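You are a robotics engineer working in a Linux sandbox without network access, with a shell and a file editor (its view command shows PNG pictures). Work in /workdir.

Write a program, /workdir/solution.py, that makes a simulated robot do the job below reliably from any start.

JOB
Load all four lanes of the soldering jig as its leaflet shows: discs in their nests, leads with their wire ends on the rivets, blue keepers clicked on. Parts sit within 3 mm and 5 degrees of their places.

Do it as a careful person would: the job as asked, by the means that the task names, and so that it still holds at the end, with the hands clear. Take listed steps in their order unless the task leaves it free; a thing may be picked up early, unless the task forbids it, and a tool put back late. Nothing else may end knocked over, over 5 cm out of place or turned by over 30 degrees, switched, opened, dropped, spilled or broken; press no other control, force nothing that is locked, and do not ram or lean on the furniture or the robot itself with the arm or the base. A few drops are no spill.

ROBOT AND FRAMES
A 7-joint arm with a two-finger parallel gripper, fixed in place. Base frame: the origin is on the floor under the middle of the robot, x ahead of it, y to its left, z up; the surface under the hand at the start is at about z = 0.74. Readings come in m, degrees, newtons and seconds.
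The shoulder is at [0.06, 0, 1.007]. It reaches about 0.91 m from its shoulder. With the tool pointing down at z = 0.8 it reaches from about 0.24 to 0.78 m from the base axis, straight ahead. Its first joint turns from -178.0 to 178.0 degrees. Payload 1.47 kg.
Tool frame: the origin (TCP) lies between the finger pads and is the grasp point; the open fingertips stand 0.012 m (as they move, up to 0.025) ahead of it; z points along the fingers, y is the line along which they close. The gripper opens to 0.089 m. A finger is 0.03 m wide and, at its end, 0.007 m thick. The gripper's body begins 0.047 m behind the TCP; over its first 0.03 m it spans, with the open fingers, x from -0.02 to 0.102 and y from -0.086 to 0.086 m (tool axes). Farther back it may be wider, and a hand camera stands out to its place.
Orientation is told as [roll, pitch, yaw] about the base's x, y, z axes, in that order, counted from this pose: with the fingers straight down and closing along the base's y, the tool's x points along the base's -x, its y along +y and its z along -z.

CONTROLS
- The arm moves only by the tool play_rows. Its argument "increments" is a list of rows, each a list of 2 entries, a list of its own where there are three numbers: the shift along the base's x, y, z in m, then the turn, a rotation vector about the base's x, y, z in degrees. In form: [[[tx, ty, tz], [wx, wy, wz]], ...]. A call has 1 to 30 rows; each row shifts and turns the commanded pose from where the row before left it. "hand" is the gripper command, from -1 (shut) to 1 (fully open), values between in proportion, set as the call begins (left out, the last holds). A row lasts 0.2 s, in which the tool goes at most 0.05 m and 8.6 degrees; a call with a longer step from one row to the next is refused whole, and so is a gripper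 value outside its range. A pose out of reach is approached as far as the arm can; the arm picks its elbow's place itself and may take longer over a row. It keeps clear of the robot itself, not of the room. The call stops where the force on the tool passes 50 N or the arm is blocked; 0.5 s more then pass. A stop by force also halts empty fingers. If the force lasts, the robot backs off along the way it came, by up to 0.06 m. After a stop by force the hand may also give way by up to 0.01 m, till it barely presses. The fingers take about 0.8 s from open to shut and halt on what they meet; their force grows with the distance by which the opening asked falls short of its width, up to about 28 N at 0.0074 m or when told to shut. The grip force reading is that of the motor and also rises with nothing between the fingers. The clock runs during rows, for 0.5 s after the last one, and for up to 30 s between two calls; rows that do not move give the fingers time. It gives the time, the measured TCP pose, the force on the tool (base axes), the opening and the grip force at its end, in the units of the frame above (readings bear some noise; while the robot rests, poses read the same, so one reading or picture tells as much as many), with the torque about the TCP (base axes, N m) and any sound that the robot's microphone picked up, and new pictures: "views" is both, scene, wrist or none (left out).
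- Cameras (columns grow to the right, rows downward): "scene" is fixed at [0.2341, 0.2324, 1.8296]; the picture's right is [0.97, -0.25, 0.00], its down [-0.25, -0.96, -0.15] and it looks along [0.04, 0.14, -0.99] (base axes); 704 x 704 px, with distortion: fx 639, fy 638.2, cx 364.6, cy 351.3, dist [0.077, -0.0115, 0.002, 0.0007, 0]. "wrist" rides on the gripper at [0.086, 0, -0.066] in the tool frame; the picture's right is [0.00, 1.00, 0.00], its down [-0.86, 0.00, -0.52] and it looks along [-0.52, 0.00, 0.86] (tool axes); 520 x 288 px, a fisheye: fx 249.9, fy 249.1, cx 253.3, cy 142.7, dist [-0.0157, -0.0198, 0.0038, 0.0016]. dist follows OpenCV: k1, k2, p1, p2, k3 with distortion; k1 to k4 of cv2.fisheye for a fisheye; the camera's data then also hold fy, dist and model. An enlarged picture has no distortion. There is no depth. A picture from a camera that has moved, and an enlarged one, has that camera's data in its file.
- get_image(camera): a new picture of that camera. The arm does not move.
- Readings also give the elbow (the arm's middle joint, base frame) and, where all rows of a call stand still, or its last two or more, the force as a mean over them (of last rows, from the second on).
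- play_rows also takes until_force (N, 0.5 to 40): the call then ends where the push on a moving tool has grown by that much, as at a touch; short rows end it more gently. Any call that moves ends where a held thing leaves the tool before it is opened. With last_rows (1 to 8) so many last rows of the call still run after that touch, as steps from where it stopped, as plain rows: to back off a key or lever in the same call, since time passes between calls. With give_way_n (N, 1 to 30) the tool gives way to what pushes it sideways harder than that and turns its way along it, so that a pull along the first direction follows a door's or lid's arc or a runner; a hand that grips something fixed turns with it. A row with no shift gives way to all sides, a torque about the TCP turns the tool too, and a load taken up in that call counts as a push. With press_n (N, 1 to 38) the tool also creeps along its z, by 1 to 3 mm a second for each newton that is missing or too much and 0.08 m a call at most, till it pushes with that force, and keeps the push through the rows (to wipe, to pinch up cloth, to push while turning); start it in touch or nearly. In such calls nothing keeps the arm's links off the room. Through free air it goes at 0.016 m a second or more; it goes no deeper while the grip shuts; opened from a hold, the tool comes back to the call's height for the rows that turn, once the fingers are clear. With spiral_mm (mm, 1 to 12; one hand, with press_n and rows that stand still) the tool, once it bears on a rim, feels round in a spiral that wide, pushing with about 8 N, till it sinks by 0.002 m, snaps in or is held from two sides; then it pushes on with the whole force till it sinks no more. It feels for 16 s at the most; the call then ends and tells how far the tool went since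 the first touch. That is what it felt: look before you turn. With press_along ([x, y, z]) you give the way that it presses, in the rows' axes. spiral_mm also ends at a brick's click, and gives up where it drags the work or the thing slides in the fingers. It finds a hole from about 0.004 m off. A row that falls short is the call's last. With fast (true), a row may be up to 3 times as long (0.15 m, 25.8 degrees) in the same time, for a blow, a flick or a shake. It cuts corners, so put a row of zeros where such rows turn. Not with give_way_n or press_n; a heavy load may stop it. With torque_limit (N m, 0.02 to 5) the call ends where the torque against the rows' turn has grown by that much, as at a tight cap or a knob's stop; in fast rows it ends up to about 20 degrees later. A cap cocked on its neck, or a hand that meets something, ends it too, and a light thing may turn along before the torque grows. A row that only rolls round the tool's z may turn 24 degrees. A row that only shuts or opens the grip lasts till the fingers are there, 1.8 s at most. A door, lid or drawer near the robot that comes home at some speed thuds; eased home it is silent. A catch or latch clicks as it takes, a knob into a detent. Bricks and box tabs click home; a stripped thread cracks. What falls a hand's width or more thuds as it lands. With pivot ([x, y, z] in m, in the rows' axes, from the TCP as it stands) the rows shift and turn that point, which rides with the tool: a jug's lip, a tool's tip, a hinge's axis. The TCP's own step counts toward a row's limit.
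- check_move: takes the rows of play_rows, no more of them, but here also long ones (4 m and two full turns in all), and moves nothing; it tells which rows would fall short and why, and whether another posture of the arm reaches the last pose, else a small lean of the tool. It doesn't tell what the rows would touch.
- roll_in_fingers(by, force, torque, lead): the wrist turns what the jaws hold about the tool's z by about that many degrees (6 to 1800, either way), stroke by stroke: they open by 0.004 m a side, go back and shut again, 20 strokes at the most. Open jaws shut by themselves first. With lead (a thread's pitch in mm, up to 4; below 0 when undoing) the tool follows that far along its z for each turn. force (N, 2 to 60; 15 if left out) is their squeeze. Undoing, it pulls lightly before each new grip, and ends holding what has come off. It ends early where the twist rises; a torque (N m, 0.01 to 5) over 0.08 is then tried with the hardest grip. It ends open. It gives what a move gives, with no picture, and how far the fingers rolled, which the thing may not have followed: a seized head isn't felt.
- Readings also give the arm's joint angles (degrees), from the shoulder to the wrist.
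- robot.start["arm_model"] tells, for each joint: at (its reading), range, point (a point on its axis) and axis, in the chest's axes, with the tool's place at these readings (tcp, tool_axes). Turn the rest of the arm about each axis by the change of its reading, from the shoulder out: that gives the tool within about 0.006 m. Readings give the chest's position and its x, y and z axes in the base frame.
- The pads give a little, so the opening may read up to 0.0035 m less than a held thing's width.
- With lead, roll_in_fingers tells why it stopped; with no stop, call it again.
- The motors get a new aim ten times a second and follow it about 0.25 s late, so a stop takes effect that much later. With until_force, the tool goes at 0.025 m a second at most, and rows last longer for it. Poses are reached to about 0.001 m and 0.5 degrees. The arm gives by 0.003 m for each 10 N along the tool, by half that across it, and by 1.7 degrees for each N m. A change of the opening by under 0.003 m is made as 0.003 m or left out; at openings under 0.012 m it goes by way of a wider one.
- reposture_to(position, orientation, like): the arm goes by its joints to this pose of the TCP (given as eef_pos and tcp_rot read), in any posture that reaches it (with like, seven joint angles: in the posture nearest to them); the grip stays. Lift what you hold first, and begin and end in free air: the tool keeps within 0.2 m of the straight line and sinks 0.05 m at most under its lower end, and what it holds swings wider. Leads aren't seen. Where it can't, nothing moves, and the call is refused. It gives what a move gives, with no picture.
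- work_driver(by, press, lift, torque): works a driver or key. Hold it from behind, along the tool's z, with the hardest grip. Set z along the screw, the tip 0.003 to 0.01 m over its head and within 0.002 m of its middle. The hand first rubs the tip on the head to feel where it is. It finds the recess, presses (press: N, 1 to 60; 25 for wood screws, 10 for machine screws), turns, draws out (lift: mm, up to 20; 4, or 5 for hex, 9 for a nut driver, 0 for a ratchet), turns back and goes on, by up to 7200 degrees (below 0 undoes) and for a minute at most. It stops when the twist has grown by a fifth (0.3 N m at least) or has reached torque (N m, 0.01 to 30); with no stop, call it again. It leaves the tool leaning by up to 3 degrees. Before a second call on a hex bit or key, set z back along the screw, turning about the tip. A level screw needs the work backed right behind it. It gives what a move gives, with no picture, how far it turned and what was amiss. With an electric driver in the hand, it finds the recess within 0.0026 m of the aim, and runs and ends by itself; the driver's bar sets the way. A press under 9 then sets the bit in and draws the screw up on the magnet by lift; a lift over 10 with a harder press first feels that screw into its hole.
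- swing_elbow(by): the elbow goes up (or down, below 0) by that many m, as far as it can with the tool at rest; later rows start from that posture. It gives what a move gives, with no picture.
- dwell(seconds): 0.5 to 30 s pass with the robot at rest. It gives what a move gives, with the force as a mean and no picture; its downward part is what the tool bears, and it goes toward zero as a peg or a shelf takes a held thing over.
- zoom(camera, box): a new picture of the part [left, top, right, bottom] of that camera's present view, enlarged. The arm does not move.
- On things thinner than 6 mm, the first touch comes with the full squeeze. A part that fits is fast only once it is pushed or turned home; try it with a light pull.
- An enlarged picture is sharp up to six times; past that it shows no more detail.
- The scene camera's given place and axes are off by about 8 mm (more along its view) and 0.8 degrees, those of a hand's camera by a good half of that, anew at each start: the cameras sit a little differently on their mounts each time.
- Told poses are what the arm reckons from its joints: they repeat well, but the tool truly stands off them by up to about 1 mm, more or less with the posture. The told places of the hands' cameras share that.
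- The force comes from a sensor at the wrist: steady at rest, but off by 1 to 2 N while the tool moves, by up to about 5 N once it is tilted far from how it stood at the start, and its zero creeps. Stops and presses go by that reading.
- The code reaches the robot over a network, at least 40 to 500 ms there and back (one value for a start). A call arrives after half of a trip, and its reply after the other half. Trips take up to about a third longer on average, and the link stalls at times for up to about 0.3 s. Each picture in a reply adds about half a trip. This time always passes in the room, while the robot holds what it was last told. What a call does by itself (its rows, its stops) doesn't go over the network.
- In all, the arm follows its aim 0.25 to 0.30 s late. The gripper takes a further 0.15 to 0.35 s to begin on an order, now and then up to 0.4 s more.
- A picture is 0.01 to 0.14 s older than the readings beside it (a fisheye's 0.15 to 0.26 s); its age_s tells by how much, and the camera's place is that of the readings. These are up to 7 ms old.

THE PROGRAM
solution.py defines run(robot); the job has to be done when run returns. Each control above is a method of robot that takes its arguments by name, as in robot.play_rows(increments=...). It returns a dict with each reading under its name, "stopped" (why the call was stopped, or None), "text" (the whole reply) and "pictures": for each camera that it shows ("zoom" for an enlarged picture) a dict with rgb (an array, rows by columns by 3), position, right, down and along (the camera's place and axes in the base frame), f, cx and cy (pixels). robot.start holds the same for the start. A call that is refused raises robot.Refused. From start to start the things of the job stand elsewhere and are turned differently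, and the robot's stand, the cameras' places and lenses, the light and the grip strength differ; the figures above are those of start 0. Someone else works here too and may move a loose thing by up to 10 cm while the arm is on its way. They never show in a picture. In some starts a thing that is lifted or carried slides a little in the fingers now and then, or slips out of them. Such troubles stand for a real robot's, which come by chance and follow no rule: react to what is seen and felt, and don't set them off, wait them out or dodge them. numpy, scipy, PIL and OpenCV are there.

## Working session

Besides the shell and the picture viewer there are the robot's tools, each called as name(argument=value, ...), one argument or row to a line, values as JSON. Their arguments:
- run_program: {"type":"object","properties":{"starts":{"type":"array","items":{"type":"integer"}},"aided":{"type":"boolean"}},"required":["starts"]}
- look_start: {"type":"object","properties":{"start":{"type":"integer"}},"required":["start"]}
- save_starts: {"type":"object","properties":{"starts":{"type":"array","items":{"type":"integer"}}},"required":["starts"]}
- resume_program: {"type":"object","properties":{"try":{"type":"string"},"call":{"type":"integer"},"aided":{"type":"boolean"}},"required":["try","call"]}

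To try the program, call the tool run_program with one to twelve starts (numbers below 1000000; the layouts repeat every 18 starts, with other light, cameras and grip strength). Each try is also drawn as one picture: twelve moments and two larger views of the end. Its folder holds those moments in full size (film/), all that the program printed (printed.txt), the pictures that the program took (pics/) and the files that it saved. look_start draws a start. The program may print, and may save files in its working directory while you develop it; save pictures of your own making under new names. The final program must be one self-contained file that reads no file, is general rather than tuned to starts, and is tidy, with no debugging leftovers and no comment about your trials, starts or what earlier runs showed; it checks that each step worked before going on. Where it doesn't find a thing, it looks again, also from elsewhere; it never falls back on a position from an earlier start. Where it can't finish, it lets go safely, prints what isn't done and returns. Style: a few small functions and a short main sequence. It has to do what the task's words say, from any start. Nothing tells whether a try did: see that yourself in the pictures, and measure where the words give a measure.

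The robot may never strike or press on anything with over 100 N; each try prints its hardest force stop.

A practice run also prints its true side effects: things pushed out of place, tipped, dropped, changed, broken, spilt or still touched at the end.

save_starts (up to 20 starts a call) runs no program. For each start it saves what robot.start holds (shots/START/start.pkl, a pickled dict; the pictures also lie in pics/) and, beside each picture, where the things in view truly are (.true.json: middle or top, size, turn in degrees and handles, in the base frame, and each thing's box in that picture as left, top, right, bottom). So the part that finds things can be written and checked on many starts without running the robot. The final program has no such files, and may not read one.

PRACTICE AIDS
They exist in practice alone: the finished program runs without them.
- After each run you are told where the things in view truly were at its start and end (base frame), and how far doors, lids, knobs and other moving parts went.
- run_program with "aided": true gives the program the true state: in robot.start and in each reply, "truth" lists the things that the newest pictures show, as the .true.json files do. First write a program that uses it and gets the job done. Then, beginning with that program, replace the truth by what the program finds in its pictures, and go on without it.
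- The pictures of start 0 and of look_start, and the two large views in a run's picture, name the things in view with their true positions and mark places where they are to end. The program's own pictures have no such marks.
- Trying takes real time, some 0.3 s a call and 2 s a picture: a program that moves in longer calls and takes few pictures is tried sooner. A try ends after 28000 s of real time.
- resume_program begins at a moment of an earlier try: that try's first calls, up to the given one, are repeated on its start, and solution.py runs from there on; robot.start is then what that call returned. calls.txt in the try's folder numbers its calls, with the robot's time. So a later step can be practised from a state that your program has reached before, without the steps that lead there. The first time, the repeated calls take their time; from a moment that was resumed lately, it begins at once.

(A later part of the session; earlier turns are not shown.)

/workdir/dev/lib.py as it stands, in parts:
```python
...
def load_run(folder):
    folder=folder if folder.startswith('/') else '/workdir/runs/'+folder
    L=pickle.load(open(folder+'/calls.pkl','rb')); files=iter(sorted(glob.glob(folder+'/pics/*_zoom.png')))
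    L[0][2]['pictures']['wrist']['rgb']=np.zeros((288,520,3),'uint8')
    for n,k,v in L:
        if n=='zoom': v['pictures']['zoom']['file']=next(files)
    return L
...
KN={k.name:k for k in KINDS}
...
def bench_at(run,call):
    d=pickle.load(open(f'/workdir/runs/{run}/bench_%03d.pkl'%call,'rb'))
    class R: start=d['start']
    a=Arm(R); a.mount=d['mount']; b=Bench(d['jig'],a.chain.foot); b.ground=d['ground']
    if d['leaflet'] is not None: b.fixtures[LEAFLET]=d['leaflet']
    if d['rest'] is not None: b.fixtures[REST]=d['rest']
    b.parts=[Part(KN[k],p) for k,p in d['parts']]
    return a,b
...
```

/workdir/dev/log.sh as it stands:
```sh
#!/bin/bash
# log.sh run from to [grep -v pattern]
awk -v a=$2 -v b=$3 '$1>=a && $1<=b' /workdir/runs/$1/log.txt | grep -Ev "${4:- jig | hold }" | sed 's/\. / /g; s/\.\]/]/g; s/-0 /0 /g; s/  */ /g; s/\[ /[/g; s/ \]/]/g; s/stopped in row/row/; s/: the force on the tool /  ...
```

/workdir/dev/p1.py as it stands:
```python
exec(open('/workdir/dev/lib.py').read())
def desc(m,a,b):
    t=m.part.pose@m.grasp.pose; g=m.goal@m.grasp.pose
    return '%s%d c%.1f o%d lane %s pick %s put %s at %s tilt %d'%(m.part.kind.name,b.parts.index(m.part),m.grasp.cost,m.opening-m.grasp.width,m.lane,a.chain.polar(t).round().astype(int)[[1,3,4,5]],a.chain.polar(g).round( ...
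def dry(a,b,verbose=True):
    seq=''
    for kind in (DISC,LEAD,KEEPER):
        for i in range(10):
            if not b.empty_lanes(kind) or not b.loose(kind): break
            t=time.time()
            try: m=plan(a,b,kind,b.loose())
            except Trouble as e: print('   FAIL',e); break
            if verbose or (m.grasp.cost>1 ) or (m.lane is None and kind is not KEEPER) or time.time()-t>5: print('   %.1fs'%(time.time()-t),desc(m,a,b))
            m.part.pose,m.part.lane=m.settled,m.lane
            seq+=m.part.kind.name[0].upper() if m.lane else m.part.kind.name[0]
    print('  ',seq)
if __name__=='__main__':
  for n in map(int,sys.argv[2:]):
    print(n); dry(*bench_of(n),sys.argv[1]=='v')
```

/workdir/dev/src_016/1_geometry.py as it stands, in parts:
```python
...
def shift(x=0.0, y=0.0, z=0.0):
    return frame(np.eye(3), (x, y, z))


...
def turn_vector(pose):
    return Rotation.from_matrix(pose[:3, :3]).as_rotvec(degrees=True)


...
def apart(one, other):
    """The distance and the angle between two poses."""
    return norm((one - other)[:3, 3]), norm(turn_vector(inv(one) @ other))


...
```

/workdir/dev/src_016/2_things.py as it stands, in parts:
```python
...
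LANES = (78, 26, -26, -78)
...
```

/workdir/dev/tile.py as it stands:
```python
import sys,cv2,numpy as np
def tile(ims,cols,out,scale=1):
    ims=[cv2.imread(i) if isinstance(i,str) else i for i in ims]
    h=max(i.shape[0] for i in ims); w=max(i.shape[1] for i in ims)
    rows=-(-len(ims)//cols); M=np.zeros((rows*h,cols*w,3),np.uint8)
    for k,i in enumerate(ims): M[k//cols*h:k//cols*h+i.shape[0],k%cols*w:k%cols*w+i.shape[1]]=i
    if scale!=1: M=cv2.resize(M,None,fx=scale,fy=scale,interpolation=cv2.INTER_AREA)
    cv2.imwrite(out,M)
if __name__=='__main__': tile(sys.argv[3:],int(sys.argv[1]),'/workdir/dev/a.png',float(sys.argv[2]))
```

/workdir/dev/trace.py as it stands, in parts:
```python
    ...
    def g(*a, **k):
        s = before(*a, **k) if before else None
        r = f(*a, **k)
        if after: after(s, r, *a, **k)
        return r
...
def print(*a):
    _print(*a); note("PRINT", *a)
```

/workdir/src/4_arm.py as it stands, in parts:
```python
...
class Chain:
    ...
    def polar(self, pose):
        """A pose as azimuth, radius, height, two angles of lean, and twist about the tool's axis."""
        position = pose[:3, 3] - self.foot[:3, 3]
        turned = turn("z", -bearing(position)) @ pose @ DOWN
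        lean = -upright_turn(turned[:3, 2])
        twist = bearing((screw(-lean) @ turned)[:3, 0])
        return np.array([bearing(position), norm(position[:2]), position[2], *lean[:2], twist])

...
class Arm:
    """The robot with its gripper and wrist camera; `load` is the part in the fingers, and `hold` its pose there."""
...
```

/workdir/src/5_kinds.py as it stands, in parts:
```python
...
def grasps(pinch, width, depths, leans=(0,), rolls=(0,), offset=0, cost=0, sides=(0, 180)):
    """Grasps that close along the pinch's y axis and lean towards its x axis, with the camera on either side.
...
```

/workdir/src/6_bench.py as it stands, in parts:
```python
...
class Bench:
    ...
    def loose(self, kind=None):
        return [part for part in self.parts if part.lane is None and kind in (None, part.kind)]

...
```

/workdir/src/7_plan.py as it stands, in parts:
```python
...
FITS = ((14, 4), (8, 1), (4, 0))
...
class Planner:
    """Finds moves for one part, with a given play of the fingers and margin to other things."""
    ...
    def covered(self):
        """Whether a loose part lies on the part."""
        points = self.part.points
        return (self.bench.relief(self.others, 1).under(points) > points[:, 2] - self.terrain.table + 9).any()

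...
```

run_program(
  starts=[19,20,21,22,24,26,28,30,31,33,34,23],
)

```text
start 19: the program ran to its end; ended at 767 s after 502 calls; force stops 0; side effects: none; picture: runs/017_start19/film.png
truly, at the start (base frame, m): black holder disc middle [0.49, 0.246, 0.751], turned 169.0 degrees; straight holder lead middle [0.212, 0.632, 0.766], turned -45.0 degrees; black holder disc middle [0.769, 0.386, 0.751], turned 5.0 degrees; straight holder lead middle [0.242, 0.603, 0.766], turned -45.0 degrees; black holder disc middle [0.622, 0.42, 0.751], turned -54.0 degrees; straight holder lead middle [0.199, 0.697, 0.747], turned -44.0 degrees; black holder disc middle [0.56, 0.166, 0.751], turned 179.0 degrees; straight holder lead middle [0.378, 0.57, 0.756], turned 125.0 degrees; blue keeper middle [0.695, 0.321, 0.747], turned -63.0 degrees; blue keeper middle [0.519, 0.197, 0.747], turned 49.0 degrees; blue keeper middle [0.649, 0.286, 0.747], turned 176.0 degrees; blue keeper middle [0.551, 0.307, 0.747], turned 145.0 degrees
truly, at the end (base frame, m): black holder disc middle [0.552, 0.523, 0.773], turned -135.0 degrees; straight holder lead middle [0.439, 0.41, 0.77], turned -45.0 degrees; black holder disc middle [0.589, 0.486, 0.773], turned -134.0 degrees; straight holder lead middle [0.476, 0.373, 0.77], turned -45.0 degrees; black holder disc middle [0.479, 0.597, 0.773], turned -135.0 degrees; straight holder lead middle [0.365, 0.483, 0.77], turned -45.0 degrees; black holder disc middle [0.516, 0.56, 0.773], turned -135.0 degrees; straight holder lead middle [0.402, 0.447, 0.77], turned -45.0 degrees; blue keeper middle [0.527, 0.424, 0.785], turned 135.0 degrees; blue keeper middle [0.416, 0.534, 0.785], turned 135.0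 degrees; blue keeper middle [0.453, 0.497, 0.785], turned 135.0 degrees; blue keeper middle [0.49, 0.46, 0.785], turned 135.0 degrees
All four lanes are loaded.
sim 767 cpu 102 calls 503 pics 93

start 20: the program ran to its end; ended at 881 s after 553 calls; force stops 0; side effects: none; picture: runs/017_start20/film.png
truly, at the start (base frame, m): black holder disc middle [0.713, 0.261, 0.751], turned -62.0 degrees; straight holder lead middle [0.14, 0.551, 0.747], turned 136.0 degrees; black holder disc middle [0.49, 0.038, 0.751], turned 68.0 degrees; straight holder lead middle [0.203, 0.508, 0.766], turned -45.0 degrees; black holder disc middle [0.65, 0.242, 0.751], turned -86.0 degrees; straight holder lead middle [0.232, 0.478, 0.766], turned -45.0 degrees; black holder disc middle [0.346, 0.104, 0.751], turned 67.0 degrees; straight holder lead middle [0.33, 0.424, 0.757], turned 151.0 degrees; blue keeper middle [0.553, 0.098, 0.747], turned 162.0 degrees; blue keeper middle [0.462, 0.081, 0.747], turned 63.0 degrees; blue keeper middle [0.278, 0.164, 0.747], turned 48.0 degrees; blue keeper middle [0.442, 0.157, 0.747], turned 151.0 degrees; lead rest middle [0.193, 0.468, 0.754], turned -45.0 degrees; leaflet middle [0.557, 0.632, 0.873], turned -47.0 degrees
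truly, at the end (base frame, m): black holder disc middle [0.554, 0.38, 0.773], turned -135.0 degrees; straight holder lead middle [0.367, 0.34, 0.77], turned -45.0 degrees; black holder disc middle [0.518, 0.417, 0.773], turned -136.0 degrees; straight holder lead middle [0.404, 0.303, 0.77], turned -45.0 degrees; black holder disc middle [0.444, 0.49, 0.773], turned -136.0 degrees; straight holder lead middle [0.441, 0.266, 0.77], turned -45.0 degrees; black holder disc middle [0.481, 0.453, 0.773], turned -135.0 degrees; straight holder lead middle [0.33, 0.376, 0.77], turned -45.0 degrees; blue keeper middle [0.381, 0.428, 0.785], turned 135.0 degrees; blue keeper middle [0.455, 0.354, 0.785], turned 135.0 degrees; blue keeper middle [0.491, 0.317, 0.785], turned 135.0 degrees; blue keeper middle [0.418, 0.391, 0.785], turned 135.0 degrees
Setback: the lead is not where it was.
All four lanes are loaded.
sim 881 cpu 124 calls 554 pics 103

start 21: the program ran to its end; ended at 944 s after 495 calls; force stops 0; side effects: none; picture: runs/017_start21/film.png
truly, at the start (base frame, m): black holder disc middle [0.428, -0.315, 0.751], turned -26.0 degrees; straight holder lead middle [0.399, 0.199, 0.766], turned -88.0 degrees; black holder disc middle [0.589, -0.311, 0.751], turned -103.0 degrees; straight holder lead middle [0.434, 0.268, 0.747], turned -97.0 degrees; black holder disc middle [0.234, -0.318, 0.751], turned 27.0 degrees; straight holder lead middle [0.402, 0.115, 0.766], turned -88.0 degrees; black holder disc middle [0.516, -0.277, 0.751], turned -136.0 degrees; straight holder lead middle [0.483, 0.028, 0.747], turned 87.0 degrees; blue keeper middle [0.484, -0.369, 0.747], turned -17.0 degrees; blue keeper middle [0.401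, -0.256, 0.747], turned -142.0 degrees; blue keeper middle [0.325, -0.251, 0.747], turned -38.0 degrees; blue keeper middle [0.327, -0.349, 0.747], turned 151.0 degrees; leaflet middle [0.771, -0.164, 0.873], turned -93.0 degrees
truly, at the end (base frame, m): black holder disc middle [0.561, -0.173, 0.773], turned -180.0 degrees; straight holder lead middle [0.4, -0.12, 0.77], turned -90.0 degrees; black holder disc middle [0.561, -0.017, 0.773], turned 180.0 degrees; straight holder lead middle [0.4, -0.173, 0.77], turned -90.0 degrees; black holder disc middle [0.561, -0.121, 0.773], turned -180.0 degrees; straight holder lead middle [0.4, -0.069, 0.77], turned -90.0 degrees; black holder disc middle [0.561, -0.069, 0.773], turned 180.0 degrees; straight holder lead middle [0.399, -0.017, 0.77], turned -90.0 degrees; blue keeper middle [0.472, -0.017, 0.785], turned 90.0 degrees; blue keeper middle [0.472, -0.173, 0.785], turned 90.0 degrees; blue keeper middle [0.472, -0.069, 0.785], turned 90.0 degrees; blue keeper middle [0.472, -0.121, 0.785], turned 90.0 degrees
All four lanes are loaded.
sim 942 cpu 91 calls 496 pics 93

start 22: the program ran to its end; ended at 1101 s after 574 calls; force stops 0; side effects: none; picture: runs/017_start22/film.png
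truly, at the start (base frame, m): black holder disc middle [0.523, -0.185, 0.751], turned -6.0 degrees; straight holder lead middle [0.464, 0.385, 0.757], turned -84.0 degrees; black holder disc middle [0.289, -0.143, 0.751], turned -49.0 degrees; straight holder lead middle [0.509, 0.313, 0.766], turned -90.0 degrees; black holder disc middle [0.493, -0.273, 0.751], turned -118.0 degrees; straight holder lead middle [0.466, -0.062, 0.756], turned -178.0 degrees; black holder disc middle [0.654, -0.058, 0.751], turned -112.0 degrees; straight holder lead middle [0.512, 0.182, 0.747], turned -97.0 degrees; blue keeper middle [0.371, -0.255, 0.747], turned 86.0 degrees; blue keeper middle [0.374, -0.182, 0.747], turned -99.0 degrees; blue keeper middle [0.319, -0.206, 0.747], turned -103.0 degrees; blue keeper middle [0.583, -0.178, 0.747], turned -160.0 degrees; lead rest middle [0.474, 0.292, 0.754], turned -90.0 degrees
truly, at the end (base frame, m): black holder disc middle [0.611, 0.031, 0.773], turned 179.0 degrees; straight holder lead middle [0.45, 0.031, 0.77], turned -90.0 degrees; black holder disc middle [0.61, -0.021, 0.773], turned -180.0 degrees; straight holder lead middle [0.449, -0.021, 0.77], turned -90.0 degrees; black holder disc middle [0.611, 0.083, 0.773], turned 179.0 degrees; straight holder lead middle [0.449, -0.073, 0.77], turned -90.0 degrees; black holder disc middle [0.611, -0.073, 0.773], turned 180.0 degrees; straight holder lead middle [0.45, 0.083, 0.77], turned -90.0 degrees; blue keeper middle [0.522, 0.031, 0.785], turned 90.0 degrees; blue keeper middle [0.522, 0.083, 0.785], turned 90.0 degrees; blue keeper middle [0.522, -0.021, 0.785], turned 90.0 degrees; blue keeper middle [0.522, -0.073, 0.785], turned 90.0 degrees
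Setback: the disc did not go into its place.
Setback: the fingers did not shut squarely on the keeper.
All four lanes are loaded.
sim 1099 cpu 112 calls 575 pics 104

start 24: the program ran to its end; ended at 1121 s after 654 calls; force stops 3, the hardest at 50 N; side effects: none; picture: runs/017_start24/film.png
truly, at the start (base frame, m): black holder disc middle [0.718, 0.342, 0.751], turned -59.0 degrees; straight holder lead middle [0.317, 0.435, 0.747], turned 138.0 degrees; black holder disc middle [0.486, 0.086, 0.751], turned 27.0 degrees; straight holder lead middle [0.171, 0.571, 0.761], turned 125.0 degrees; black holder disc middle [0.609, 0.272, 0.751], turned -79.0 degrees; straight holder lead middle [0.234, 0.529, 0.766], turned -46.0 degrees; black holder disc middle [0.54, 0.067, 0.751], turned -34.0 degrees; straight holder lead middle [0.263, 0.498, 0.766], turned -46.0 degrees; blue keeper middle [0.654, 0.333, 0.747], turned -33.0 degrees; blue keeper middle [0.687, 0.395, 0.747], turned 140.0 degrees; blue keeper middle [0.626, 0.193, 0.747], turned 147.0 degrees; blue keeper middle [0.512, 0.142, 0.747], turned 112.0 degrees; lead rest middle [0.194, 0.519, 0.754], turned -46.0 degrees; leaflet middle [0.549, 0.662, 0.873], turned -33.0 degrees
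truly, at the end (base frame, m): black holder disc middle [0.566, 0.226, 0.751], turned -156.0 degrees; straight holder lead middle [0.317, 0.435, 0.747], turned 138.0 degrees; black holder disc middle [0.552, 0.421, 0.761], turned -124.0 degrees; straight holder lead middle [0.171, 0.571, 0.761], turned 125.0 degrees; black holder disc middle [0.516, 0.489, 0.773], turned -134.0 degrees; straight holder lead middle [0.234, 0.529, 0.766], turned -46.0 degrees; black holder disc middle [0.479, 0.525, 0.773], turned -135.0 degrees; straight holder lead middle [0.263, 0.498, 0.766], turned -46.0 degrees; blue keeper middle [0.654, 0.333, 0.747], turned -33.0 degrees; blue keeper middle [0.687, 0.395, 0.747], turned 140.0 degrees; blue keeper middle [0.626, 0.193, 0.747], turned 147.0 degrees; blue keeper middle [0.512, 0.141, 0.747], turned 113.0 degrees; lead rest middle [0.194, 0.519, 0.754], turned -46.0 degrees; leaflet middle [0.549, 0.662, 0.873], turned -33.0 degrees
Setback: the disc is not where it was.
Setback: the disc slipped out of the fingers.
Setback: the disc slipped out of the fingers.
Setback: the arm fell short of its aim.
Setback: the arm was stopped (stopped in row 9: the force on the tool passed its limit at 50 N (the readings are from after the stop); the commanded pose is now the measured one).
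Setback: the arm fell short of its aim.
Setback: the arm was stopped (stopped in row 9: the force on the tool passed its limit at 50 N (the readings are from after the stop); the commanded pose is now the measured one).
Setback: the arm fell short of its aim.
Setback: the arm was stopped (stopped in row 9: the force on the tool passed its limit at 50 N (the readings are from after the stop); the commanded pose is now the measured one).
Setback: the arm fell short of its aim.
Not loaded: 2 disc(s), 4 lead(s), 4 keeper(s).
sim 1121 cpu 256 calls 655 pics 112

start 26: the program ran to its end; ended at 775 s after 520 calls; force stops 0; side effects: none; picture: runs/017_start26/film.png
truly, at the start (base frame, m): black holder disc middle [0.717, 0.306, 0.751], turned -153.0 degrees; straight holder lead middle [0.252, 0.763, 0.747], turned -43.0 degrees; black holder disc middle [0.598, 0.388, 0.751], turned 64.0 degrees; straight holder lead middle [0.275, 0.674, 0.766], turned -39.0 degrees; black holder disc middle [0.519, 0.289, 0.751], turned 172.0 degrees; straight holder lead middle [0.308, 0.647, 0.766], turned -39.0 degrees; black holder disc middle [0.732, 0.4, 0.751], turned 40.0 degrees; straight holder lead middle [0.34, 0.621, 0.766], turned -39.0 degrees; blue keeper middle [0.634, 0.234, 0.747], turned 4.0 degrees; blue keeper middle [0.513, 0.166, 0.747], turned 167.0 degrees; blue keeper middle [0.629, 0.339, 0.747], turned 37.0 degrees; blue keeper middle [0.577, 0.188, 0.747], turned -94.0 degrees
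truly, at the end (base frame, m): black holder disc middle [0.48, 0.597, 0.773], turned -136.0 degrees; straight holder lead middle [0.365, 0.482, 0.77], turned -45.0 degrees; black holder disc middle [0.516, 0.559, 0.773], turned -135.0 degrees; straight holder lead middle [0.476, 0.372, 0.77], turned -45.0 degrees; black holder disc middle [0.553, 0.523, 0.773], turned -137.0 degrees; straight holder lead middle [0.44, 0.409, 0.77], turned -45.0 degrees; black holder disc middle [0.59, 0.486, 0.773], turned -135.0 degrees; straight holder lead middle [0.402, 0.445, 0.77], turned -45.0 degrees; blue keeper middle [0.453, 0.497, 0.785], turned 135.0 degrees; blue keeper middle [0.527, 0.424, 0.785], turned 135.0 degrees; blue keeper middle [0.416, 0.534, 0.785], turned 135.0 degrees; blue keeper middle [0.49, 0.46, 0.785], turned 135.0 degrees
Setback: the lead is not where it was.
All four lanes are loaded.
sim 775 cpu 114 calls 521 pics 99

start 28: the program ran to its end; ended at 891 s after 530 calls; force stops 0; side effects: none; picture: runs/017_start28/film.png
truly, at the start (base frame, m): black holder disc middle [0.611, -0.28, 0.751], turned 109.0 degrees; straight holder lead middle [0.453, 0.308, 0.766], turned -90.0 degrees; black holder disc middle [0.419, -0.223, 0.751], turned 175.0 degrees; straight holder lead middle [0.472, 0.365, 0.747], turned 85.0 degrees; black holder disc middle [0.375, -0.144, 0.751], turned 101.0 degrees; straight holder lead middle [0.453, 0.224, 0.766], turned -90.0 degrees; black holder disc middle [0.529, -0.286, 0.751], turned -112.0 degrees; straight holder lead middle [0.431, 0.13, 0.752], turned 81.0 degrees; blue keeper middle [0.426, -0.164, 0.747], turned -113.0 degrees; blue keeper middle [0.538,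 -0.233, 0.747], turned 7.0 degrees; blue keeper middle [0.555, -0.168, 0.747], turned -61.0 degrees; blue keeper middle [0.311, -0.249, 0.747], turned 71.0 degrees; leaflet middle [0.777, -0.029, 0.873], turned -88.0 degrees
truly, at the end (base frame, m): black holder disc middle [0.611, -0.021, 0.773], turned -180.0 degrees; straight holder lead middle [0.45, -0.073, 0.77], turned -90.0 degrees; black holder disc middle [0.611, 0.031, 0.773], turned 180.0 degrees; straight holder lead middle [0.45, 0.083, 0.77], turned -90.0 degrees; black holder disc middle [0.61, -0.073, 0.773], turned 180.0 degrees; straight holder lead middle [0.45, -0.021, 0.77], turned -90.0 degrees; black holder disc middle [0.61, 0.083, 0.773], turned -179.0 degrees; straight holder lead middle [0.45, 0.031, 0.77], turned -90.0 degrees; blue keeper middle [0.522, -0.073, 0.785], turned 90.0 degrees; blue keeper middle [0.522, 0.083, 0.785], turned 90.0 degrees; blue keeper middle [0.522, 0.031, 0.785], turned 90.0 degrees; blue keeper middle [0.522, -0.021, 0.785], turned 90.0 degrees
Setback: the fingers did not shut squarely on the disc.
Setback: the disc slipped out of the fingers.
All four lanes are loaded.
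sim 890 cpu 157 calls 531 pics 103

start 30: the program ran to its end; ended at 970 s after 549 calls; force stops 0; side effects: none; picture: runs/017_start30/film.png
truly, at the start (base frame, m): black holder disc middle [0.325, -0.307, 0.751], turned -90.0 degrees; straight holder lead middle [0.465, 0.245, 0.766], turned -81.0 degrees; black holder disc middle [0.597, -0.246, 0.751], turned -82.0 degrees; straight holder lead middle [0.471, 0.203, 0.766], turned -81.0 degrees; black holder disc middle [0.387, -0.353, 0.751], turned -149.0 degrees; straight holder lead middle [0.477, 0.162, 0.766], turned -81.0 degrees; black holder disc middle [0.538, -0.356, 0.751], turned -75.0 degrees; straight holder lead middle [0.481, 0.067, 0.749], turned 106.0 degrees; blue keeper middle [0.542, -0.294, 0.747], turned 21.0 degrees; blue keeper middle [0.658, -0.087, 0.747], turned 96.0 degrees; blue keeper middle [0.39, -0.243, 0.747], turned 11.0 degrees; blue keeper middle [0.648, -0.276, 0.747], turned 14.0 degrees
truly, at the end (base frame, m): black holder disc middle [0.611, -0.173, 0.773], turned -179.0 degrees; straight holder lead middle [0.45, -0.173, 0.77], turned -90.0 degrees; black holder disc middle [0.611, -0.069, 0.773], turned 179.0 degrees; straight holder lead middle [0.45, -0.121, 0.77], turned -90.0 degrees; black holder disc middle [0.611, -0.121, 0.773], turned 180.0 degrees; straight holder lead middle [0.45, -0.069, 0.77], turned -90.0 degrees; black holder disc middle [0.611, -0.017, 0.773], turned 180.0 degrees; straight holder lead middle [0.45, -0.017, 0.77], turned -90.0 degrees; blue keeper middle [0.522, -0.069, 0.785], turned 90.0 degrees; blue keeper middle [0.522, -0.173, 0.785], turned 90.0 degrees; blue keeper middle [0.522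, -0.017, 0.785], turned 90.0 degrees; blue keeper middle [0.648, -0.276, 0.747], turned 14.0 degrees
Setback: the lead is not where it was.
Setback: the lead is not where it was.
Setback: no keeper can be taken to a lane.
Setback: no keeper can be taken to a lane.
Setback: no keeper can be taken to a lane.
Setback: no keeper can be taken to a lane.
Setback: no keeper can be taken to a lane.
Setback: no keeper can be taken to a lane.
Setback: no keeper can be taken to a lane.
Not loaded: 1 keeper(s).
sim 970 cpu 155 calls 550 pics 120

start 31: the program ran to its end; ended at 723 s after 478 calls; force stops 0; side effects: none; picture: runs/017_start31/film.png
truly, at the start (base frame, m): black holder disc middle [0.617, -0.179, 0.751], turned -53.0 degrees; straight holder lead middle [0.457, 0.258, 0.766], turned -90.0 degrees; black holder disc middle [0.612, -0.243, 0.751], turned -137.0 degrees; straight holder lead middle [0.436, 0.317, 0.747], turned 90.0 degrees; black holder disc middle [0.499, -0.21, 0.751], turned -20.0 degrees; straight holder lead middle [0.456, 0.174, 0.766], turned -90.0 degrees; black holder disc middle [0.525, -0.267, 0.751], turned -108.0 degrees; straight holder lead middle [0.435, -0.012, 0.755], turned 156.0 degrees; blue keeper middle [0.306, -0.254, 0.747], turned 163.0 degrees; blue keeper middle [0.305, -0.333, 0.747], turned 153.0 degrees; blue keeper middle [0.372, -0.287, 0.747], turned -15.0 degrees; blue keeper middle [0.628, -0.31, 0.747], turned -150.0 degrees
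truly, at the end (base frame, m): black holder disc middle [0.611, -0.122, 0.773], turned -180.0 degrees; straight holder lead middle [0.45, -0.019, 0.77], turned -90.0 degrees; black holder disc middle [0.611, 0.033, 0.773], turned -180.0 degrees; straight holder lead middle [0.45, 0.033, 0.77], turned -90.0 degrees; black holder disc middle [0.61, -0.071, 0.773], turned -180.0 degrees; straight holder lead middle [0.45, -0.071, 0.77], turned -90.0 degrees; black holder disc middle [0.611, -0.019, 0.773], turned -180.0 degrees; straight holder lead middle [0.449, -0.123, 0.77], turned -90.0 degrees; blue keeper middle [0.522, -0.019, 0.785], turned 90.0 degrees; blue keeper middle [0.522, -0.071, 0.785], turned 90.0 degrees; blue keeper middle [0.522, 0.033, 0.785], turned 90.0 degrees; blue keeper middle [0.522, -0.123, 0.785], turned 90.0 degrees
All four lanes are loaded.
sim 723 cpu 85 calls 479 pics 91

start 33: the program ran to its end; ended at 828 s after 521 calls; force stops 0; side effects: none; picture: runs/017_start33/film.png
truly, at the start (base frame, m): black holder disc middle [0.721, 0.238, 0.751], turned 10.0 degrees; straight holder lead middle [0.294, 0.506, 0.766], turned -44.0 degrees; black holder disc middle [0.514, 0.064, 0.751], turned -45.0 degrees; straight holder lead middle [0.237, 0.552, 0.747], turned 142.0 degrees; black holder disc middle [0.621, 0.153, 0.751], turned -16.0 degrees; straight holder lead middle [0.355, 0.448, 0.766], turned -44.0 degrees; black holder disc middle [0.591, 0.054, 0.751], turned 119.0 degrees; straight holder lead middle [0.444, 0.433, 0.753], turned 150.0 degrees; blue keeper middle [0.752, 0.332, 0.747], turned -58.0 degrees; blue keeper middle [0.791, 0.253, 0.747], turned -49.0 degrees; blue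 keeper middle [0.701, 0.155, 0.747], turned -97.0 degrees; blue keeper middle [0.794, 0.166, 0.747], turned 161.0 degrees
truly, at the end (base frame, m): black holder disc middle [0.55, 0.455, 0.773], turned -135.0 degrees; straight holder lead middle [0.546, 0.231, 0.77], turned -45.0 degrees; black holder disc middle [0.623, 0.382, 0.773], turned -135.0 degrees; straight holder lead middle [0.435, 0.341, 0.77], turned -45.0 degrees; black holder disc middle [0.587, 0.419, 0.773], turned -135.0 degrees; straight holder lead middle [0.509, 0.268, 0.77], turned -45.0 degrees; black holder disc middle [0.66, 0.345, 0.773], turned -135.0 degrees; straight holder lead middle [0.473, 0.305, 0.77], turned -45.0 degrees; blue keeper middle [0.524, 0.356, 0.785], turned 135.0 degrees; blue keeper middle [0.598, 0.282, 0.785], turned 135.0 degrees; blue keeper middle [0.487, 0.392, 0.785], turned 135.0 degrees; blue keeper middle [0.561, 0.319, 0.785], turned 135.0 degrees
All four lanes are loaded.
sim 827 cpu 106 calls 522 pics 95

start 34: the program ran to its end; ended at 821 s after 489 calls; force stops 0; side effects: none; picture: runs/017_start34/film.png
truly, at the start (base frame, m): black holder disc middle [0.491, 0.281, 0.751], turned 129.0 degrees; straight holder lead middle [0.138, 0.573, 0.766], turned -45.0 degrees; black holder disc middle [0.464, 0.233, 0.751], turned -179.0 degrees; straight holder lead middle [0.167, 0.544, 0.766], turned -45.0 degrees; black holder disc middle [0.697, 0.368, 0.751], turned -69.0 degrees; straight holder lead middle [0.197, 0.514, 0.766], turned -45.0 degrees; black holder disc middle [0.578, 0.33, 0.751], turned 170.0 degrees; straight holder lead middle [0.327, 0.504, 0.754], turned 124.0 degrees; blue keeper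 middle [0.475, 0.129, 0.747], turned 61.0 degrees; blue keeper middle [0.405, 0.085, 0.747], turned -4.0 degrees; blue keeper middle [0.399, 0.171, 0.747], turned 16.0 degrees; blue keeper middle [0.603, 0.245, 0.747], turned -106.0 degrees; lead rest middle [0.157, 0.504, 0.754], turned -45.0 degrees
truly, at the end (base frame, m): black holder disc middle [0.446, 0.489, 0.773], turned -134.0 degrees; straight holder lead middle [0.331, 0.376, 0.77], turned -45.0 degrees; black holder disc middle [0.482, 0.452, 0.773], turned -135.0 degrees; straight holder lead middle [0.368, 0.339, 0.77], turned -45.0 degrees; black holder disc middle [0.519, 0.416, 0.773], turned -134.0 degrees; straight holder lead middle [0.405, 0.303, 0.77], turned -45.0 degrees; black holder disc middle [0.409, 0.526, 0.773], turned -133.0 degrees; straight holder lead middle [0.294, 0.412, 0.77], turned -45.0 degrees; blue keeper middle [0.419, 0.39, 0.785], turned 135.0 degrees; blue keeper middle [0.456, 0.353, 0.785], turned 135.0 degrees; blue keeper middle [0.346, 0.463, 0.785], turned 135.0 degrees; blue keeper middle [0.383, 0.426, 0.785], turned 135.0 degrees
All four lanes are loaded.
sim 820 cpu 101 calls 490 pics 91

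start 23: the program ran to its end; ended at 1225 s after 791 calls; force stops 0; side effects: none; picture: runs/017_start23/film.png
truly, at the start (base frame, m): black holder disc middle [0.237, 0.203, 0.751], turned -162.0 degrees; straight holder lead middle [0.471, 0.704, 0.755], turned -92.0 degrees; black holder disc middle [0.394, 0.13, 0.751], turned -147.0 degrees; straight holder lead middle [0.463, 0.625, 0.766], turned -105.0 degrees; black holder disc middle [0.427, 0.067, 0.751], turned 96.0 degrees; straight holder lead middle [0.452, 0.584, 0.766], turned -105.0 degrees; black holder disc middle [0.718, 0.104, 0.751], turned -109.0 degrees; straight holder lead middle [0.437, 0.386, 0.757], turned 8.0 degrees; blue keeper middle [0.61, 0.133, 0.747], turned -63.0 degrees; blue keeper middle [0.51, 0.224, 0.747], turned 165.0 degrees; blue keeper middle [0.49, 0.136, 0.747], turned -55.0 degrees; blue keeper middle [0.324, 0.119, 0.747], turned -120.0 degrees
truly, at the end (base frame, m): black holder disc middle [0.56, 0.33, 0.773], turned -180.0 degrees; straight holder lead middle [0.399, 0.33, 0.77], turned -90.0 degrees; black holder disc middle [0.56, 0.382, 0.773], turned -180.0 degrees; straight holder lead middle [0.4, 0.381, 0.77], turned -90.0 degrees; black holder disc middle [0.56, 0.433, 0.773], turned 180.0 degrees; straight holder lead middle [0.399, 0.277, 0.77], turned -90.0 degrees; black holder disc middle [0.56, 0.277, 0.773], turned -180.0 degrees; straight holder lead middle [0.399, 0.433, 0.77], turned -90.0 degrees; blue keeper middle [0.472, 0.433, 0.785], turned 90.0 degrees; blue keeper middle [0.472, 0.329, 0.785], turned 90.0 degrees; blue keeper middle [0.472, 0.381, 0.785], turned 90.0 degrees; blue keeper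 middle [0.603, 0.086, 0.75], turned -80.0 degrees; leaflet middle [0.774, 0.36, 0.873], turned -90.0 degrees
Setback: there is no free way for the arm.
Setback: there is no free way for the arm.
Setback: there is no free way for the arm.
Setback: there is no free way for the arm.
Setback: the keeper slipped out of the fingers.
Setback: the fingers did not shut squarely on the keeper.
Setback: the fingers did not shut squarely on the keeper.
Setback: the fingers did not shut squarely on the keeper.
Setback: the fingers did not shut squarely on the keeper.
Setback: the fingers did not shut squarely on the keeper.
Setback: the fingers did not shut squarely on the keeper.
Setback: the fingers did not shut squarely on the keeper.
Setback: the fingers did not shut squarely on the keeper.
Setback: the keeper is not where it was.
Not loaded: 1 keeper(s).
sim 1225 cpu 264 calls 792 pics 166
```

```bash
cd /workdir; dev/log.sh 017_start24 0 560 " jig | hold | stock " | head -90
```

```text
 30.7 SURVEY #23 llllkkkkdddd
 64.7 examine #29 disc none
 64.7 PRINT Setback: the disc is not where it was.
 75.7 SURVEY #39 lllkkkkdddld
 96.7 examine #45 disc [-0.1 0.9 0] [0 0 -1.6] like 0.62
 96.7 MOVE disc c0.7 o14 lane 78 pick [431 -11 39 -164] put [677 -4 -40 -6] from [-213 -238 0] to [85 77]
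 107.2 picked w 28.1 [-0.2 0 0.3] [-0.2 0 0.1]
 113.2 call 53  {} row 26: the held thing left t [0.4824, 0.3629, 0.826] [-0.1, 0.0, -0.2]
 113.2 PRINT Setback: the disc slipped out of the fingers.
 124.0 SURVEY #63 lllkkkkdddld
 153.2 examine #69 disc [-0.9 0.1 0] [0 0 0.5] like 0.65
 153.2 MOVE disc c0.0 o14 lane 78 pick [478 18 20 138] put [681 -3 -27 -6] from [-192 -292 0] to [85 77]
 163.8 picked w 28.1 [0.7 0 0.3] [-0.4 0.1 0]
 171.5 steady [-1.2 -0.2 -2.7] [0 0 -1.1] 0.62 slid [-0.7 -0.3 -2.5] [-0.4 -3.3 -1.1] 0.59
 174.7 call 81  {uf3} row 6 F [0.4856, 0.5322, 0.8103] [-0.1, -0.5, -0.2]
 174.7 lower 0.0 0.0 [-0.3 -0.3 6.3]
 178.8 call 84  {uf3} row 6 F [0.4856, 0.5336, 0.8126] [-0.4, -0.4, -0.1]
 178.8 lower 0.5 1.0 [0.9 0.8 8.5]
 182.7 call 87  {uf3} row 6 F [0.4844, 0.5336, 0.8109] [-0.3, -0.3, -0.3]
 182.7 lower -0.5 1.5 [-0.3 1.6 6.9]
 186.8 call 90  {uf3} row 6 F [0.4869, 0.5324, 0.8113] [-0.1, -0.1, -0.2]
 186.8 lower 1.0 -1.5 [0.6 -1.1 7.3]
 191.1 lower -1.5 -1.5 [-1.4 -1.7 -1.7]
 199.4 examine #102 disc [-0.4 -0.6 0.7] [1 -0.6 -0.2] like 0.58
 199.4 seat [0.1 -0.5 0.6] [1 -0.6 -0.2]
 208.7 examine #109 disc [-0.4 -0.3 0] [0 0 0.4] like 0.71
 208.7 MOVE disc c0.0 o14 lane 26 pick [557 25 -11 67] put [677 -1 -27 -2] from [-48 -149 0] to [85 25]
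 220.0 picked w 28.1 [0 0 0.5] [0.1 0 0.1]
 225.4 steady [-1.4 -0.6 -0.8] [0 0 -0.6] 0.60 slid [-1.7 -0.6 -1.1] [-0.1 2.2 -0.6] 0.65
 229.2 call 120  {uf3} row 8 F [0.5232, 0.4954, 0.8017] [-0.4, -0.2, -0.1]
 229.2 lower 0.0 0.0 [-0.2 -0.6 -0.9]
 237.6 examine #129 disc [0.5 0.1 1.1] [1.5 -0.9 1] like 0.65
 237.6 seat [0.8 -0.1 0.7] [1.5 -0.9 0.8]
 245.0 examine #135 disc [-0.6 0.5 0.3] [0.4 1.2 -0.4] like 0.60
 245.0 MOVE disc c1.2 o14 lane -26 pick [548 4 26 -9] put [677 1 -27 -178] from [-26 -81 10] to [85 -25]
 253.9 picked w 28.1 [-0.3 0 0.4] [-0.3 0 -0.2]
 258.4 call 142  {} row 19: the held thing left t [0.5419, 0.4335, 0.8192] [-0.1, -0.1, -0.5]
 258.4 PRINT Setback: the disc slipped out of the fingers.
 268.4 SURVEY #152 lllkkkkdDDld
 299.0 examine #159 disc [-0.5 -0.5 0] [0 0 1] like 0.72
 299.0 MOVE disc c2.2 o14 lane None pick [737 27 -10 90] put [560 -2 -29 17] from [126 -223 0] to [-56 -167]
 310.2 picked w 28.1 [-0.2 0 -0.1] [0.2 0 0]
 320.1 call 169  {uf3} row 8 F [0.5554, 0.2609, 0.7793] [0.0, 0.1, 0.2]
 331.0 examine #179 disc [-0.3 0.4 0] [0 0 -1.8] like 0.68
 331.0 MOVE disc c0.0 o14 lane None pick [561 8 -26 18] put [562 0 -27 0] from [-57 -167 0] to [-56 -167]
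 341.4 picked w 28.1 [-0.2 0 0.1] [0 0 -0.1]
 348.4 call 189  {uf3} row 8 F [0.5615, 0.2556, 0.7796] [0.1, 0.3, 0.0]
 360.4 examine #199 disc [0.4 0 0] [0 0 0.6] like 0.63
 360.4 MOVE disc c0.0 o14 lane None pick [562 0 -27 1] put [562 0 -27 0] from [-56 -167 0] to [-56 -167]
 370.5 picked w 28.1 [-0.1 0 0.3] [0.1 0 -0.2]
 375.9 call 209  {uf3} row 8 F [0.5611, 0.2549, 0.7798] [0.3, 0.0, 0.2]
 386.2 examine #218 disc [-0.3 -0.6 0] [0 0 1.4] like 0.75
 386.2 MOVE disc c0.7 o14 lane None pick [566 0 -14 1] put [566 0 -14 0] from [-57 -167 0] to [-56 -167]
 396.8 picked w 28.1 [-0.3 0 0.5] [0.1 -0.2 0]
 402.2 call 227  {uf3} row 8 F [0.5651, 0.2574, 0.7809] [0.4, -0.1, 0.5]
 414.2 examine #237 disc [-0.9 -0.1 0] [0 0 0.6] like 0.69
 414.2 MOVE disc c0.7 o14 lane None pick [557 0 -40 1] put [558 0 -40 0] from [-57 -167 0] to [-56 -167]
 424.6 picked w 28.1 [-0.3 0 -0.1] [-0.3 0.1 0.3]
 430.1 call 247  {uf3} row 8 F [0.5582, 0.254, 0.7775] [0.2, 0.2, 0.1]
 441.5 examine #257 disc [0.2 0.6 0] [0 0 0.1] like 0.61
 441.5 MOVE disc c0.0 o14 lane None pick [562 0 -27 0] put [562 0 -27 0] from [-56 -166 0] to [-56 -167]
 452.0 picked w 28.1 [-0.5 0 0] [-0.2 0.2 0.3]
 457.4 call 267  {uf3} row 8 F [0.5618, 0.2556, 0.7795] [0.2, 0.2, 0.4]
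 467.6 examine #276 disc [-0.3 0.8 0] [0 0 -0] like 0.76
 467.6 MOVE disc c0.7 o14 lane None pick [566 0 -14 0] put [566 0 -14 0] from [-56 -166 0] to [-56 -167]
 477.9 picked w 28.1 [-0.7 0 -0.2] [0 0 0.1]
 483.4 call 285  {uf3} row 8 F [0.5666, 0.2578, 0.7802] [0.2, 0.0, 0.4]
 495.2 examine #295 disc [0 0.2 0] [0 0 0.3] like 0.68
 495.2 MOVE disc c0.7 o14 lane None pick [558 0 -40 0] put [558 0 -40 0] from [-56 -167 0] to [-56 -167]
 505.3 picked w 28.1 [0.2 0 -0.1] [0.3 0.1 0]
 510.9 call 305  {uf3} row 8 F [0.5577, 0.2536, 0.7769] [0.3, 0.3, 0.2]
 521.9 examine #314 disc [1.2 0.3 0] [0 0 -0.7] like 0.72
 521.9 MOVE disc c1.3 o14 lane None pick [572 0 -1 -1] put [571 0 -1 0] from [-55 -167 0] to [-56 -167]
 530.8 picked w 28.1 [0.3 0 0.4] [0 0 0.2]
 536.3 call 323  {uf3} row 8 F [0.5688, 0.2594, 0.7804] [0.2, -0.2, 0.4]
 552.9 examine #334 disc [0 0.1 0] [0 0 -0.4] like 0.62
 552.9 MOVE disc c1.3 o14 lane None pick [554 0 -53 0] put [554 0 -53 0] from [-56 -167 0] to [-56 -167]
```

View /workdir/runs/017_start24/film.png

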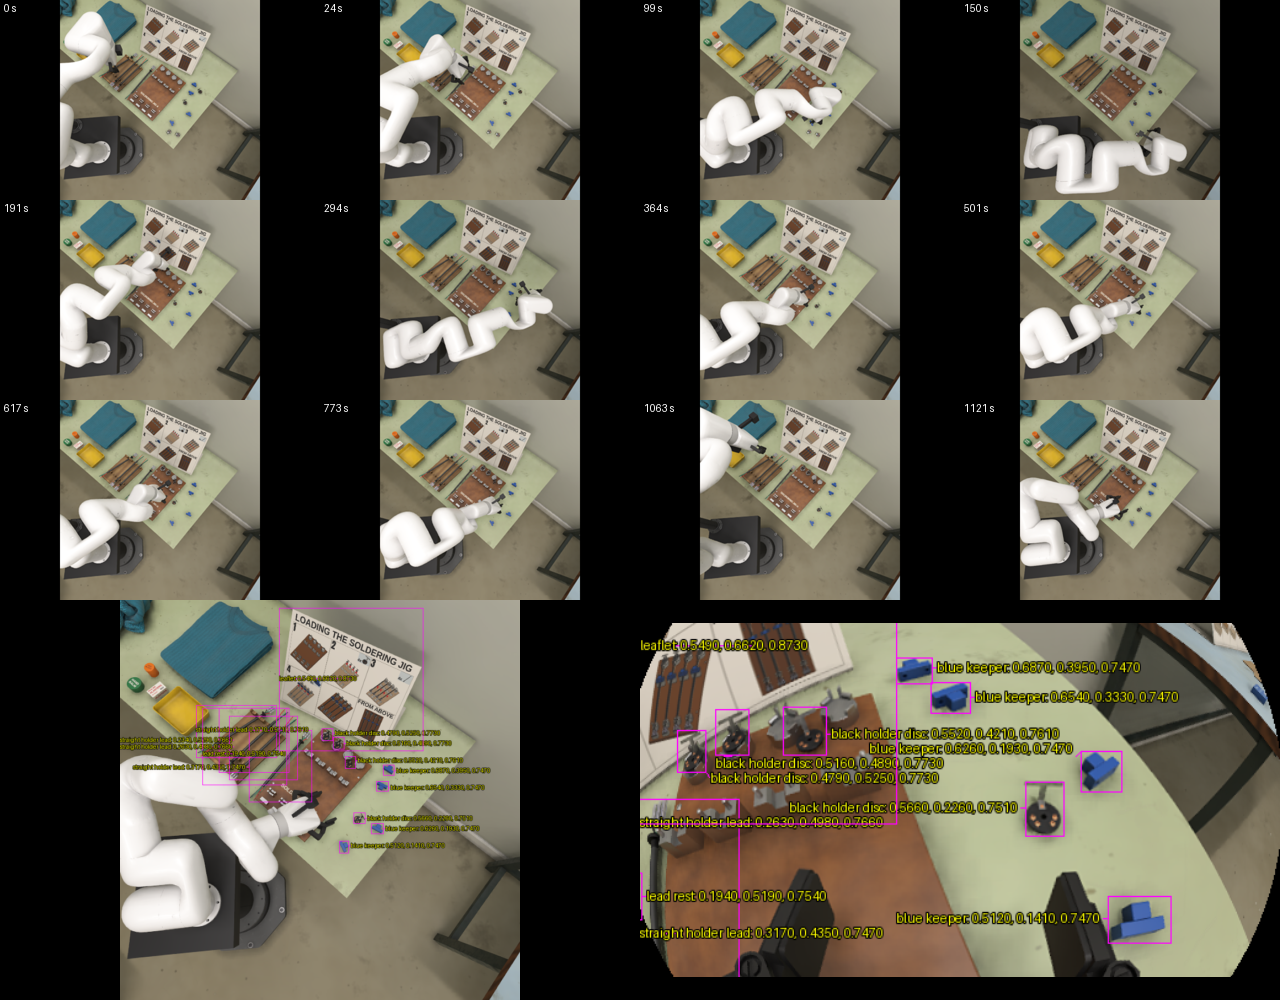

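```bash
cd /workdir; dev/log.sh 017_start24 560 1200 " jig | hold | stock |picked|uf3|until_force" | tail -42; cat > dev/q5.py <<'E'
exec(open('/workdir/dev/p1.py').read().split("if __name__")[0])
def seated(b):
    for p in b.parts:
        for y in LANES:
            for s in p.kind.seats:
                if apart(p.pose,b.jig@shift(y=y)@s)[0]<0.01: p.lane=y
if __name__=='__main__':
  a,b=bench_at(sys.argv[1],int(sys.argv[2])); seated(b)
  for p in b.loose(KN[sys.argv[3]]):
    print(p.kind.name,(inv(b.jig)@p.pose)[:3,3],turn_vector(inv(b.jig)@p.pose),a.chain.polar(p.pose)[:2])
    for f in FITS:
        P=Planner(a,b,p,*f); G=list(P.grasps()); print('  ',f,'covered',P.covered(),len(G),[round(g.cost,1) for g in G[:8]])
E
python3 dev/q5.py 017_start24 153 disc
```

```text
 583.4 examine #353 disc [-0.2 0.4 0] [0 0 -0.6] like 0.60
 583.4 MOVE disc c1.2 o14 lane None pick [562 0 -27 179] put [562 0 -27 180] from [-56 -166 0] to [-48 -139]
 618.2 examine #372 disc [-0.1 0.2 0] [0 0 0.7] like 0.63
 618.2 MOVE disc c0.0 o14 lane None pick [562 0 -27 1] put [562 0 -27 0] from [-48 -139 0] to [-48 -139]
 646.4 SURVEY #394 lllkkkkdDDdl
 665.1 examine #400 disc [-0.3 0.8 0] [0 0 -0.2] like 0.74
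 665.1 MOVE disc c0.7 o14 lane None pick [566 0 -14 0] put [566 0 -14 0] from [-48 -138 0] to [-48 -139]
 690.9 examine #418 disc [0.6 0 0] [0 0 0.3] like 0.69
 690.9 MOVE disc c1.3 o14 lane None pick [572 0 -1 0] put [571 0 -1 0] from [-48 -139 0] to [-48 -139]
 724.4 examine #436 disc [0.3 0.2 0] [0 0 0.4] like 0.57
 724.4 MOVE disc c1.2 o14 lane None pick [562 0 -27 -180] put [562 0 -27 180] from [-48 -139 0] to [-56 -167]
 762.5 examine #456 disc [0.1 -0.5 0] [0 0 2] like 0.68
 762.5 MOVE disc c0.7 o14 lane None pick [558 1 -40 2] put [558 0 -40 0] from [-56 -167 0] to [-56 -167]
 794.0 examine #476 disc [0.4 -0.3 0] [0 0 0.8] like 0.58
 794.0 MOVE disc c1.3 o14 lane None pick [554 1 -53 1] put [554 0 -53 0] from [-56 -167 0] to [-56 -167]
 822.1 examine #495 disc [0.5 -0.4 0] [0 0 -0.3] like 0.54
 822.1 MOVE disc c1.9 o14 lane None pick [576 0 12 0] put [576 0 12 0] from [-56 -167 0] to [-56 -167]
 848.9 examine #514 disc [-0.8 0.4 0] [0 0 0.9] like 0.69
 848.9 MOVE disc c0.0 o14 lane None pick [561 0 -27 1] put [562 0 -27 0] from [-57 -166 0] to [-56 -167]
 876.2 examine #533 disc [0 0.3 0] [0 0 0.5] like 0.71
 876.2 MOVE disc c0.7 o14 lane None pick [566 0 -14 0] put [566 0 -14 0] from [-56 -167 0] to [-66 -194]
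 910.1 PRINT Setback: the arm fell short of its aim.
 922.2 SURVEY #562 lllkkkkdDDdl
 945.7 call 568  {} row 9 F [0.4566, 0.255, 0.7831] [0.7, -0.7, 1.8]
 945.7 PRINT Setback: the arm was stopped (row 9 F passed its limit at 50 N (the readings are from after the stop); the commanded pose 
 957.0 SURVEY #579 lllkkkkdDDdl
 983.5 PRINT Setback: the arm fell short of its aim.
 995.1 SURVEY #596 lllkkkkdDDdl
1019.3 call 602  {} row 9 F [0.4565, 0.2543, 0.7828] [-0.8, 0.0, 3.2]
1019.3 PRINT Setback: the arm was stopped (row 9 F passed its limit at 50 N (the readings are from after the stop); the commanded pose 
1031.2 SURVEY #613 lllkkkkdDDdl
1055.2 PRINT Setback: the arm fell short of its aim.
1066.6 SURVEY #630 lllkkkkdDDdl
1089.6 call 636  {} row 9 F [0.4562, 0.2559, 0.7831] [0.2, 0.6, 3.3]
1089.6 PRINT Setback: the arm was stopped (row 9 F passed its limit at 50 N (the readings are from after the stop); the commanded pose 
1101.1 SURVEY #647 lllkkkkdDDdl
1120.1 PRINT Setback: the arm fell short of its aim.
1121.3 PRINT Not loaded: 2 disc(s), 4 lead(s), 4 keeper(s).
1121.3 PRINT sim 1121 cpu 256 calls 655 pics 112
disc [ 126.4  -223.25    0.  ] [-0.    0.   74.96] [ 27.25 741.46]
   (14, 4) covered False 34 [np.float64(2.2), np.float64(2.8), np.float64(3.4), np.float64(3.5), np.float64(4.0), np.float64(4.2), np.float64(4.4), np.float64(4.4)]
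   (8, 1) covered False 36 [np.float64(2.2), np.float64(2.8), np.float64(3.4), np.float64(3.5), np.float64(4.0), np.float64(4.2), np.float64(4.4), np.float64(4.4)]
   (4, 0) covered False 36 [np.float64(2.2), np.float64(2.8), np.float64(3.4), np.float64(3.5), np.float64(4.0), np.float64(4.2), np.float64(4.4), np.float64(4.4)]
disc [ 62.48 -48.7    9.71] [-2.02 -0.25  9.51] [ 40.42 644.52]
   (14, 4) covered False 0 []
   (8, 1) covered False 0 []
   (4, 0) covered False 0 []
```

```bash
cd /workdir; cat > dev/calls.py <<'E'
exec(open('/workdir/dev/lib.py').read())
L=load_run(sys.argv[1])
class R: start=L[0][2]
a=Arm(R)
for i in range(int(sys.argv[2]),int(sys.argv[3])):
    n,k,v=L[i]
    if 'eef_pos' not in v: continue
    a.reading=v; inc=k.get('increments')
    print(i,n[:4],(len(inc),(1000*np.sum([x[0] for x in inc],0)).round().astype(int).tolist()) if inc else np.round(k.get('like',0)).astype(int).tolist(),'->',a.chain.polar(a.pose).round().astype(int).tolist(),np.round(v['joint angles']).astype(int).tolist(),(v['stopped'] or '')[:30], ' '.join(re.findall(r'[^\n]*short[^\n]*',v['text']))[:200])
E
python3 dev/calls.py 017_start24 545 570 | sed 's/, /,/g'
```

```text
545 play (7,[0,0,283]) -> [24,566,1086,0,-14,0] [26,6,-2,95,0,66,0]  
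546 repo [46,-32,-23,160,21,-18,-30] -> [17,470,1084,8,-66,7] [44,-31,-24,160,15,-18,-26]  
547 play (9,[0,0,-311]) -> [17,469,772,8,-66,7] [148,-63,-141,151,-13,-78,-44]  
549 play (7,[0,0,312]) -> [17,470,1084,8,-65,7] [44,-32,-23,160,16,-17,-26]  
550 repo [-2,-33,28,159,-26,-17,38] -> [33,472,1084,-10,-65,-9] [0,-33,28,159,-21,-17,33]  
551 play (9,[0,0,-311]) -> [33,473,779,-10,-63,-9] [-90,-64,134,153,10,-71,51]  
552 play (3,[0,0,40]) -> [33,471,812,-10,-65,-9] [-89,-59,131,156,9,-72,49]  
553 play (1,[0,0,0]) -> [33,471,812,-10,-65,-9] [-89,-59,131,156,9,-72,49]  
554 play (1,[0,0,13]) -> [33,472,825,-10,-65,-9] [-87,-56,129,158,8,-70,48]  
555 repo [69,-15,1,111,-13,59,30] -> [66,499,1157,-10,-26,-21] [67,-15,3,112,-13,58,29]  
556 play (3,[0,0,0]) -> [66,499,1157,-10,-26,-21] [66,-15,3,111,-12,59,29]  
559 repo [31,-34,-1,127,7,60,-17] -> [33,405,1157,6,-27,12] [31,-34,-1,126,8,61,-17]  
560 play (3,[0,0,0]) -> [33,406,1157,6,-28,12] [31,-34,-1,127,7,60,-17]  
563 repo [46,-32,-24,160,21,-18,-30] -> [17,469,1081,8,-66,7] [45,-31,-25,160,16,-18,-26]  
564 play (9,[0,0,-309]) -> [17,470,772,8,-65,7] [148,-63,-142,151,-13,-78,-43]  
566 play (7,[0,0,309]) -> [17,469,1081,8,-66,7] [45,-31,-24,160,17,-18,-27]  
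567 repo [-2,-33,29,159,-26,-18,38] -> [33,472,1081,-10,-65,-9] [-2,-33,29,159,-24,-18,36]  
568 play (9,[0,0,-308]) -> [33,471,783,-10,-65,-9] [-92,-64,136,153,12,-73,49] stopped in row 9: the force on 
569 play (3,[0,0,40]) -> [33,471,824,-10,-65,-9] [-88,-56,129,158,8,-71,47]  
```

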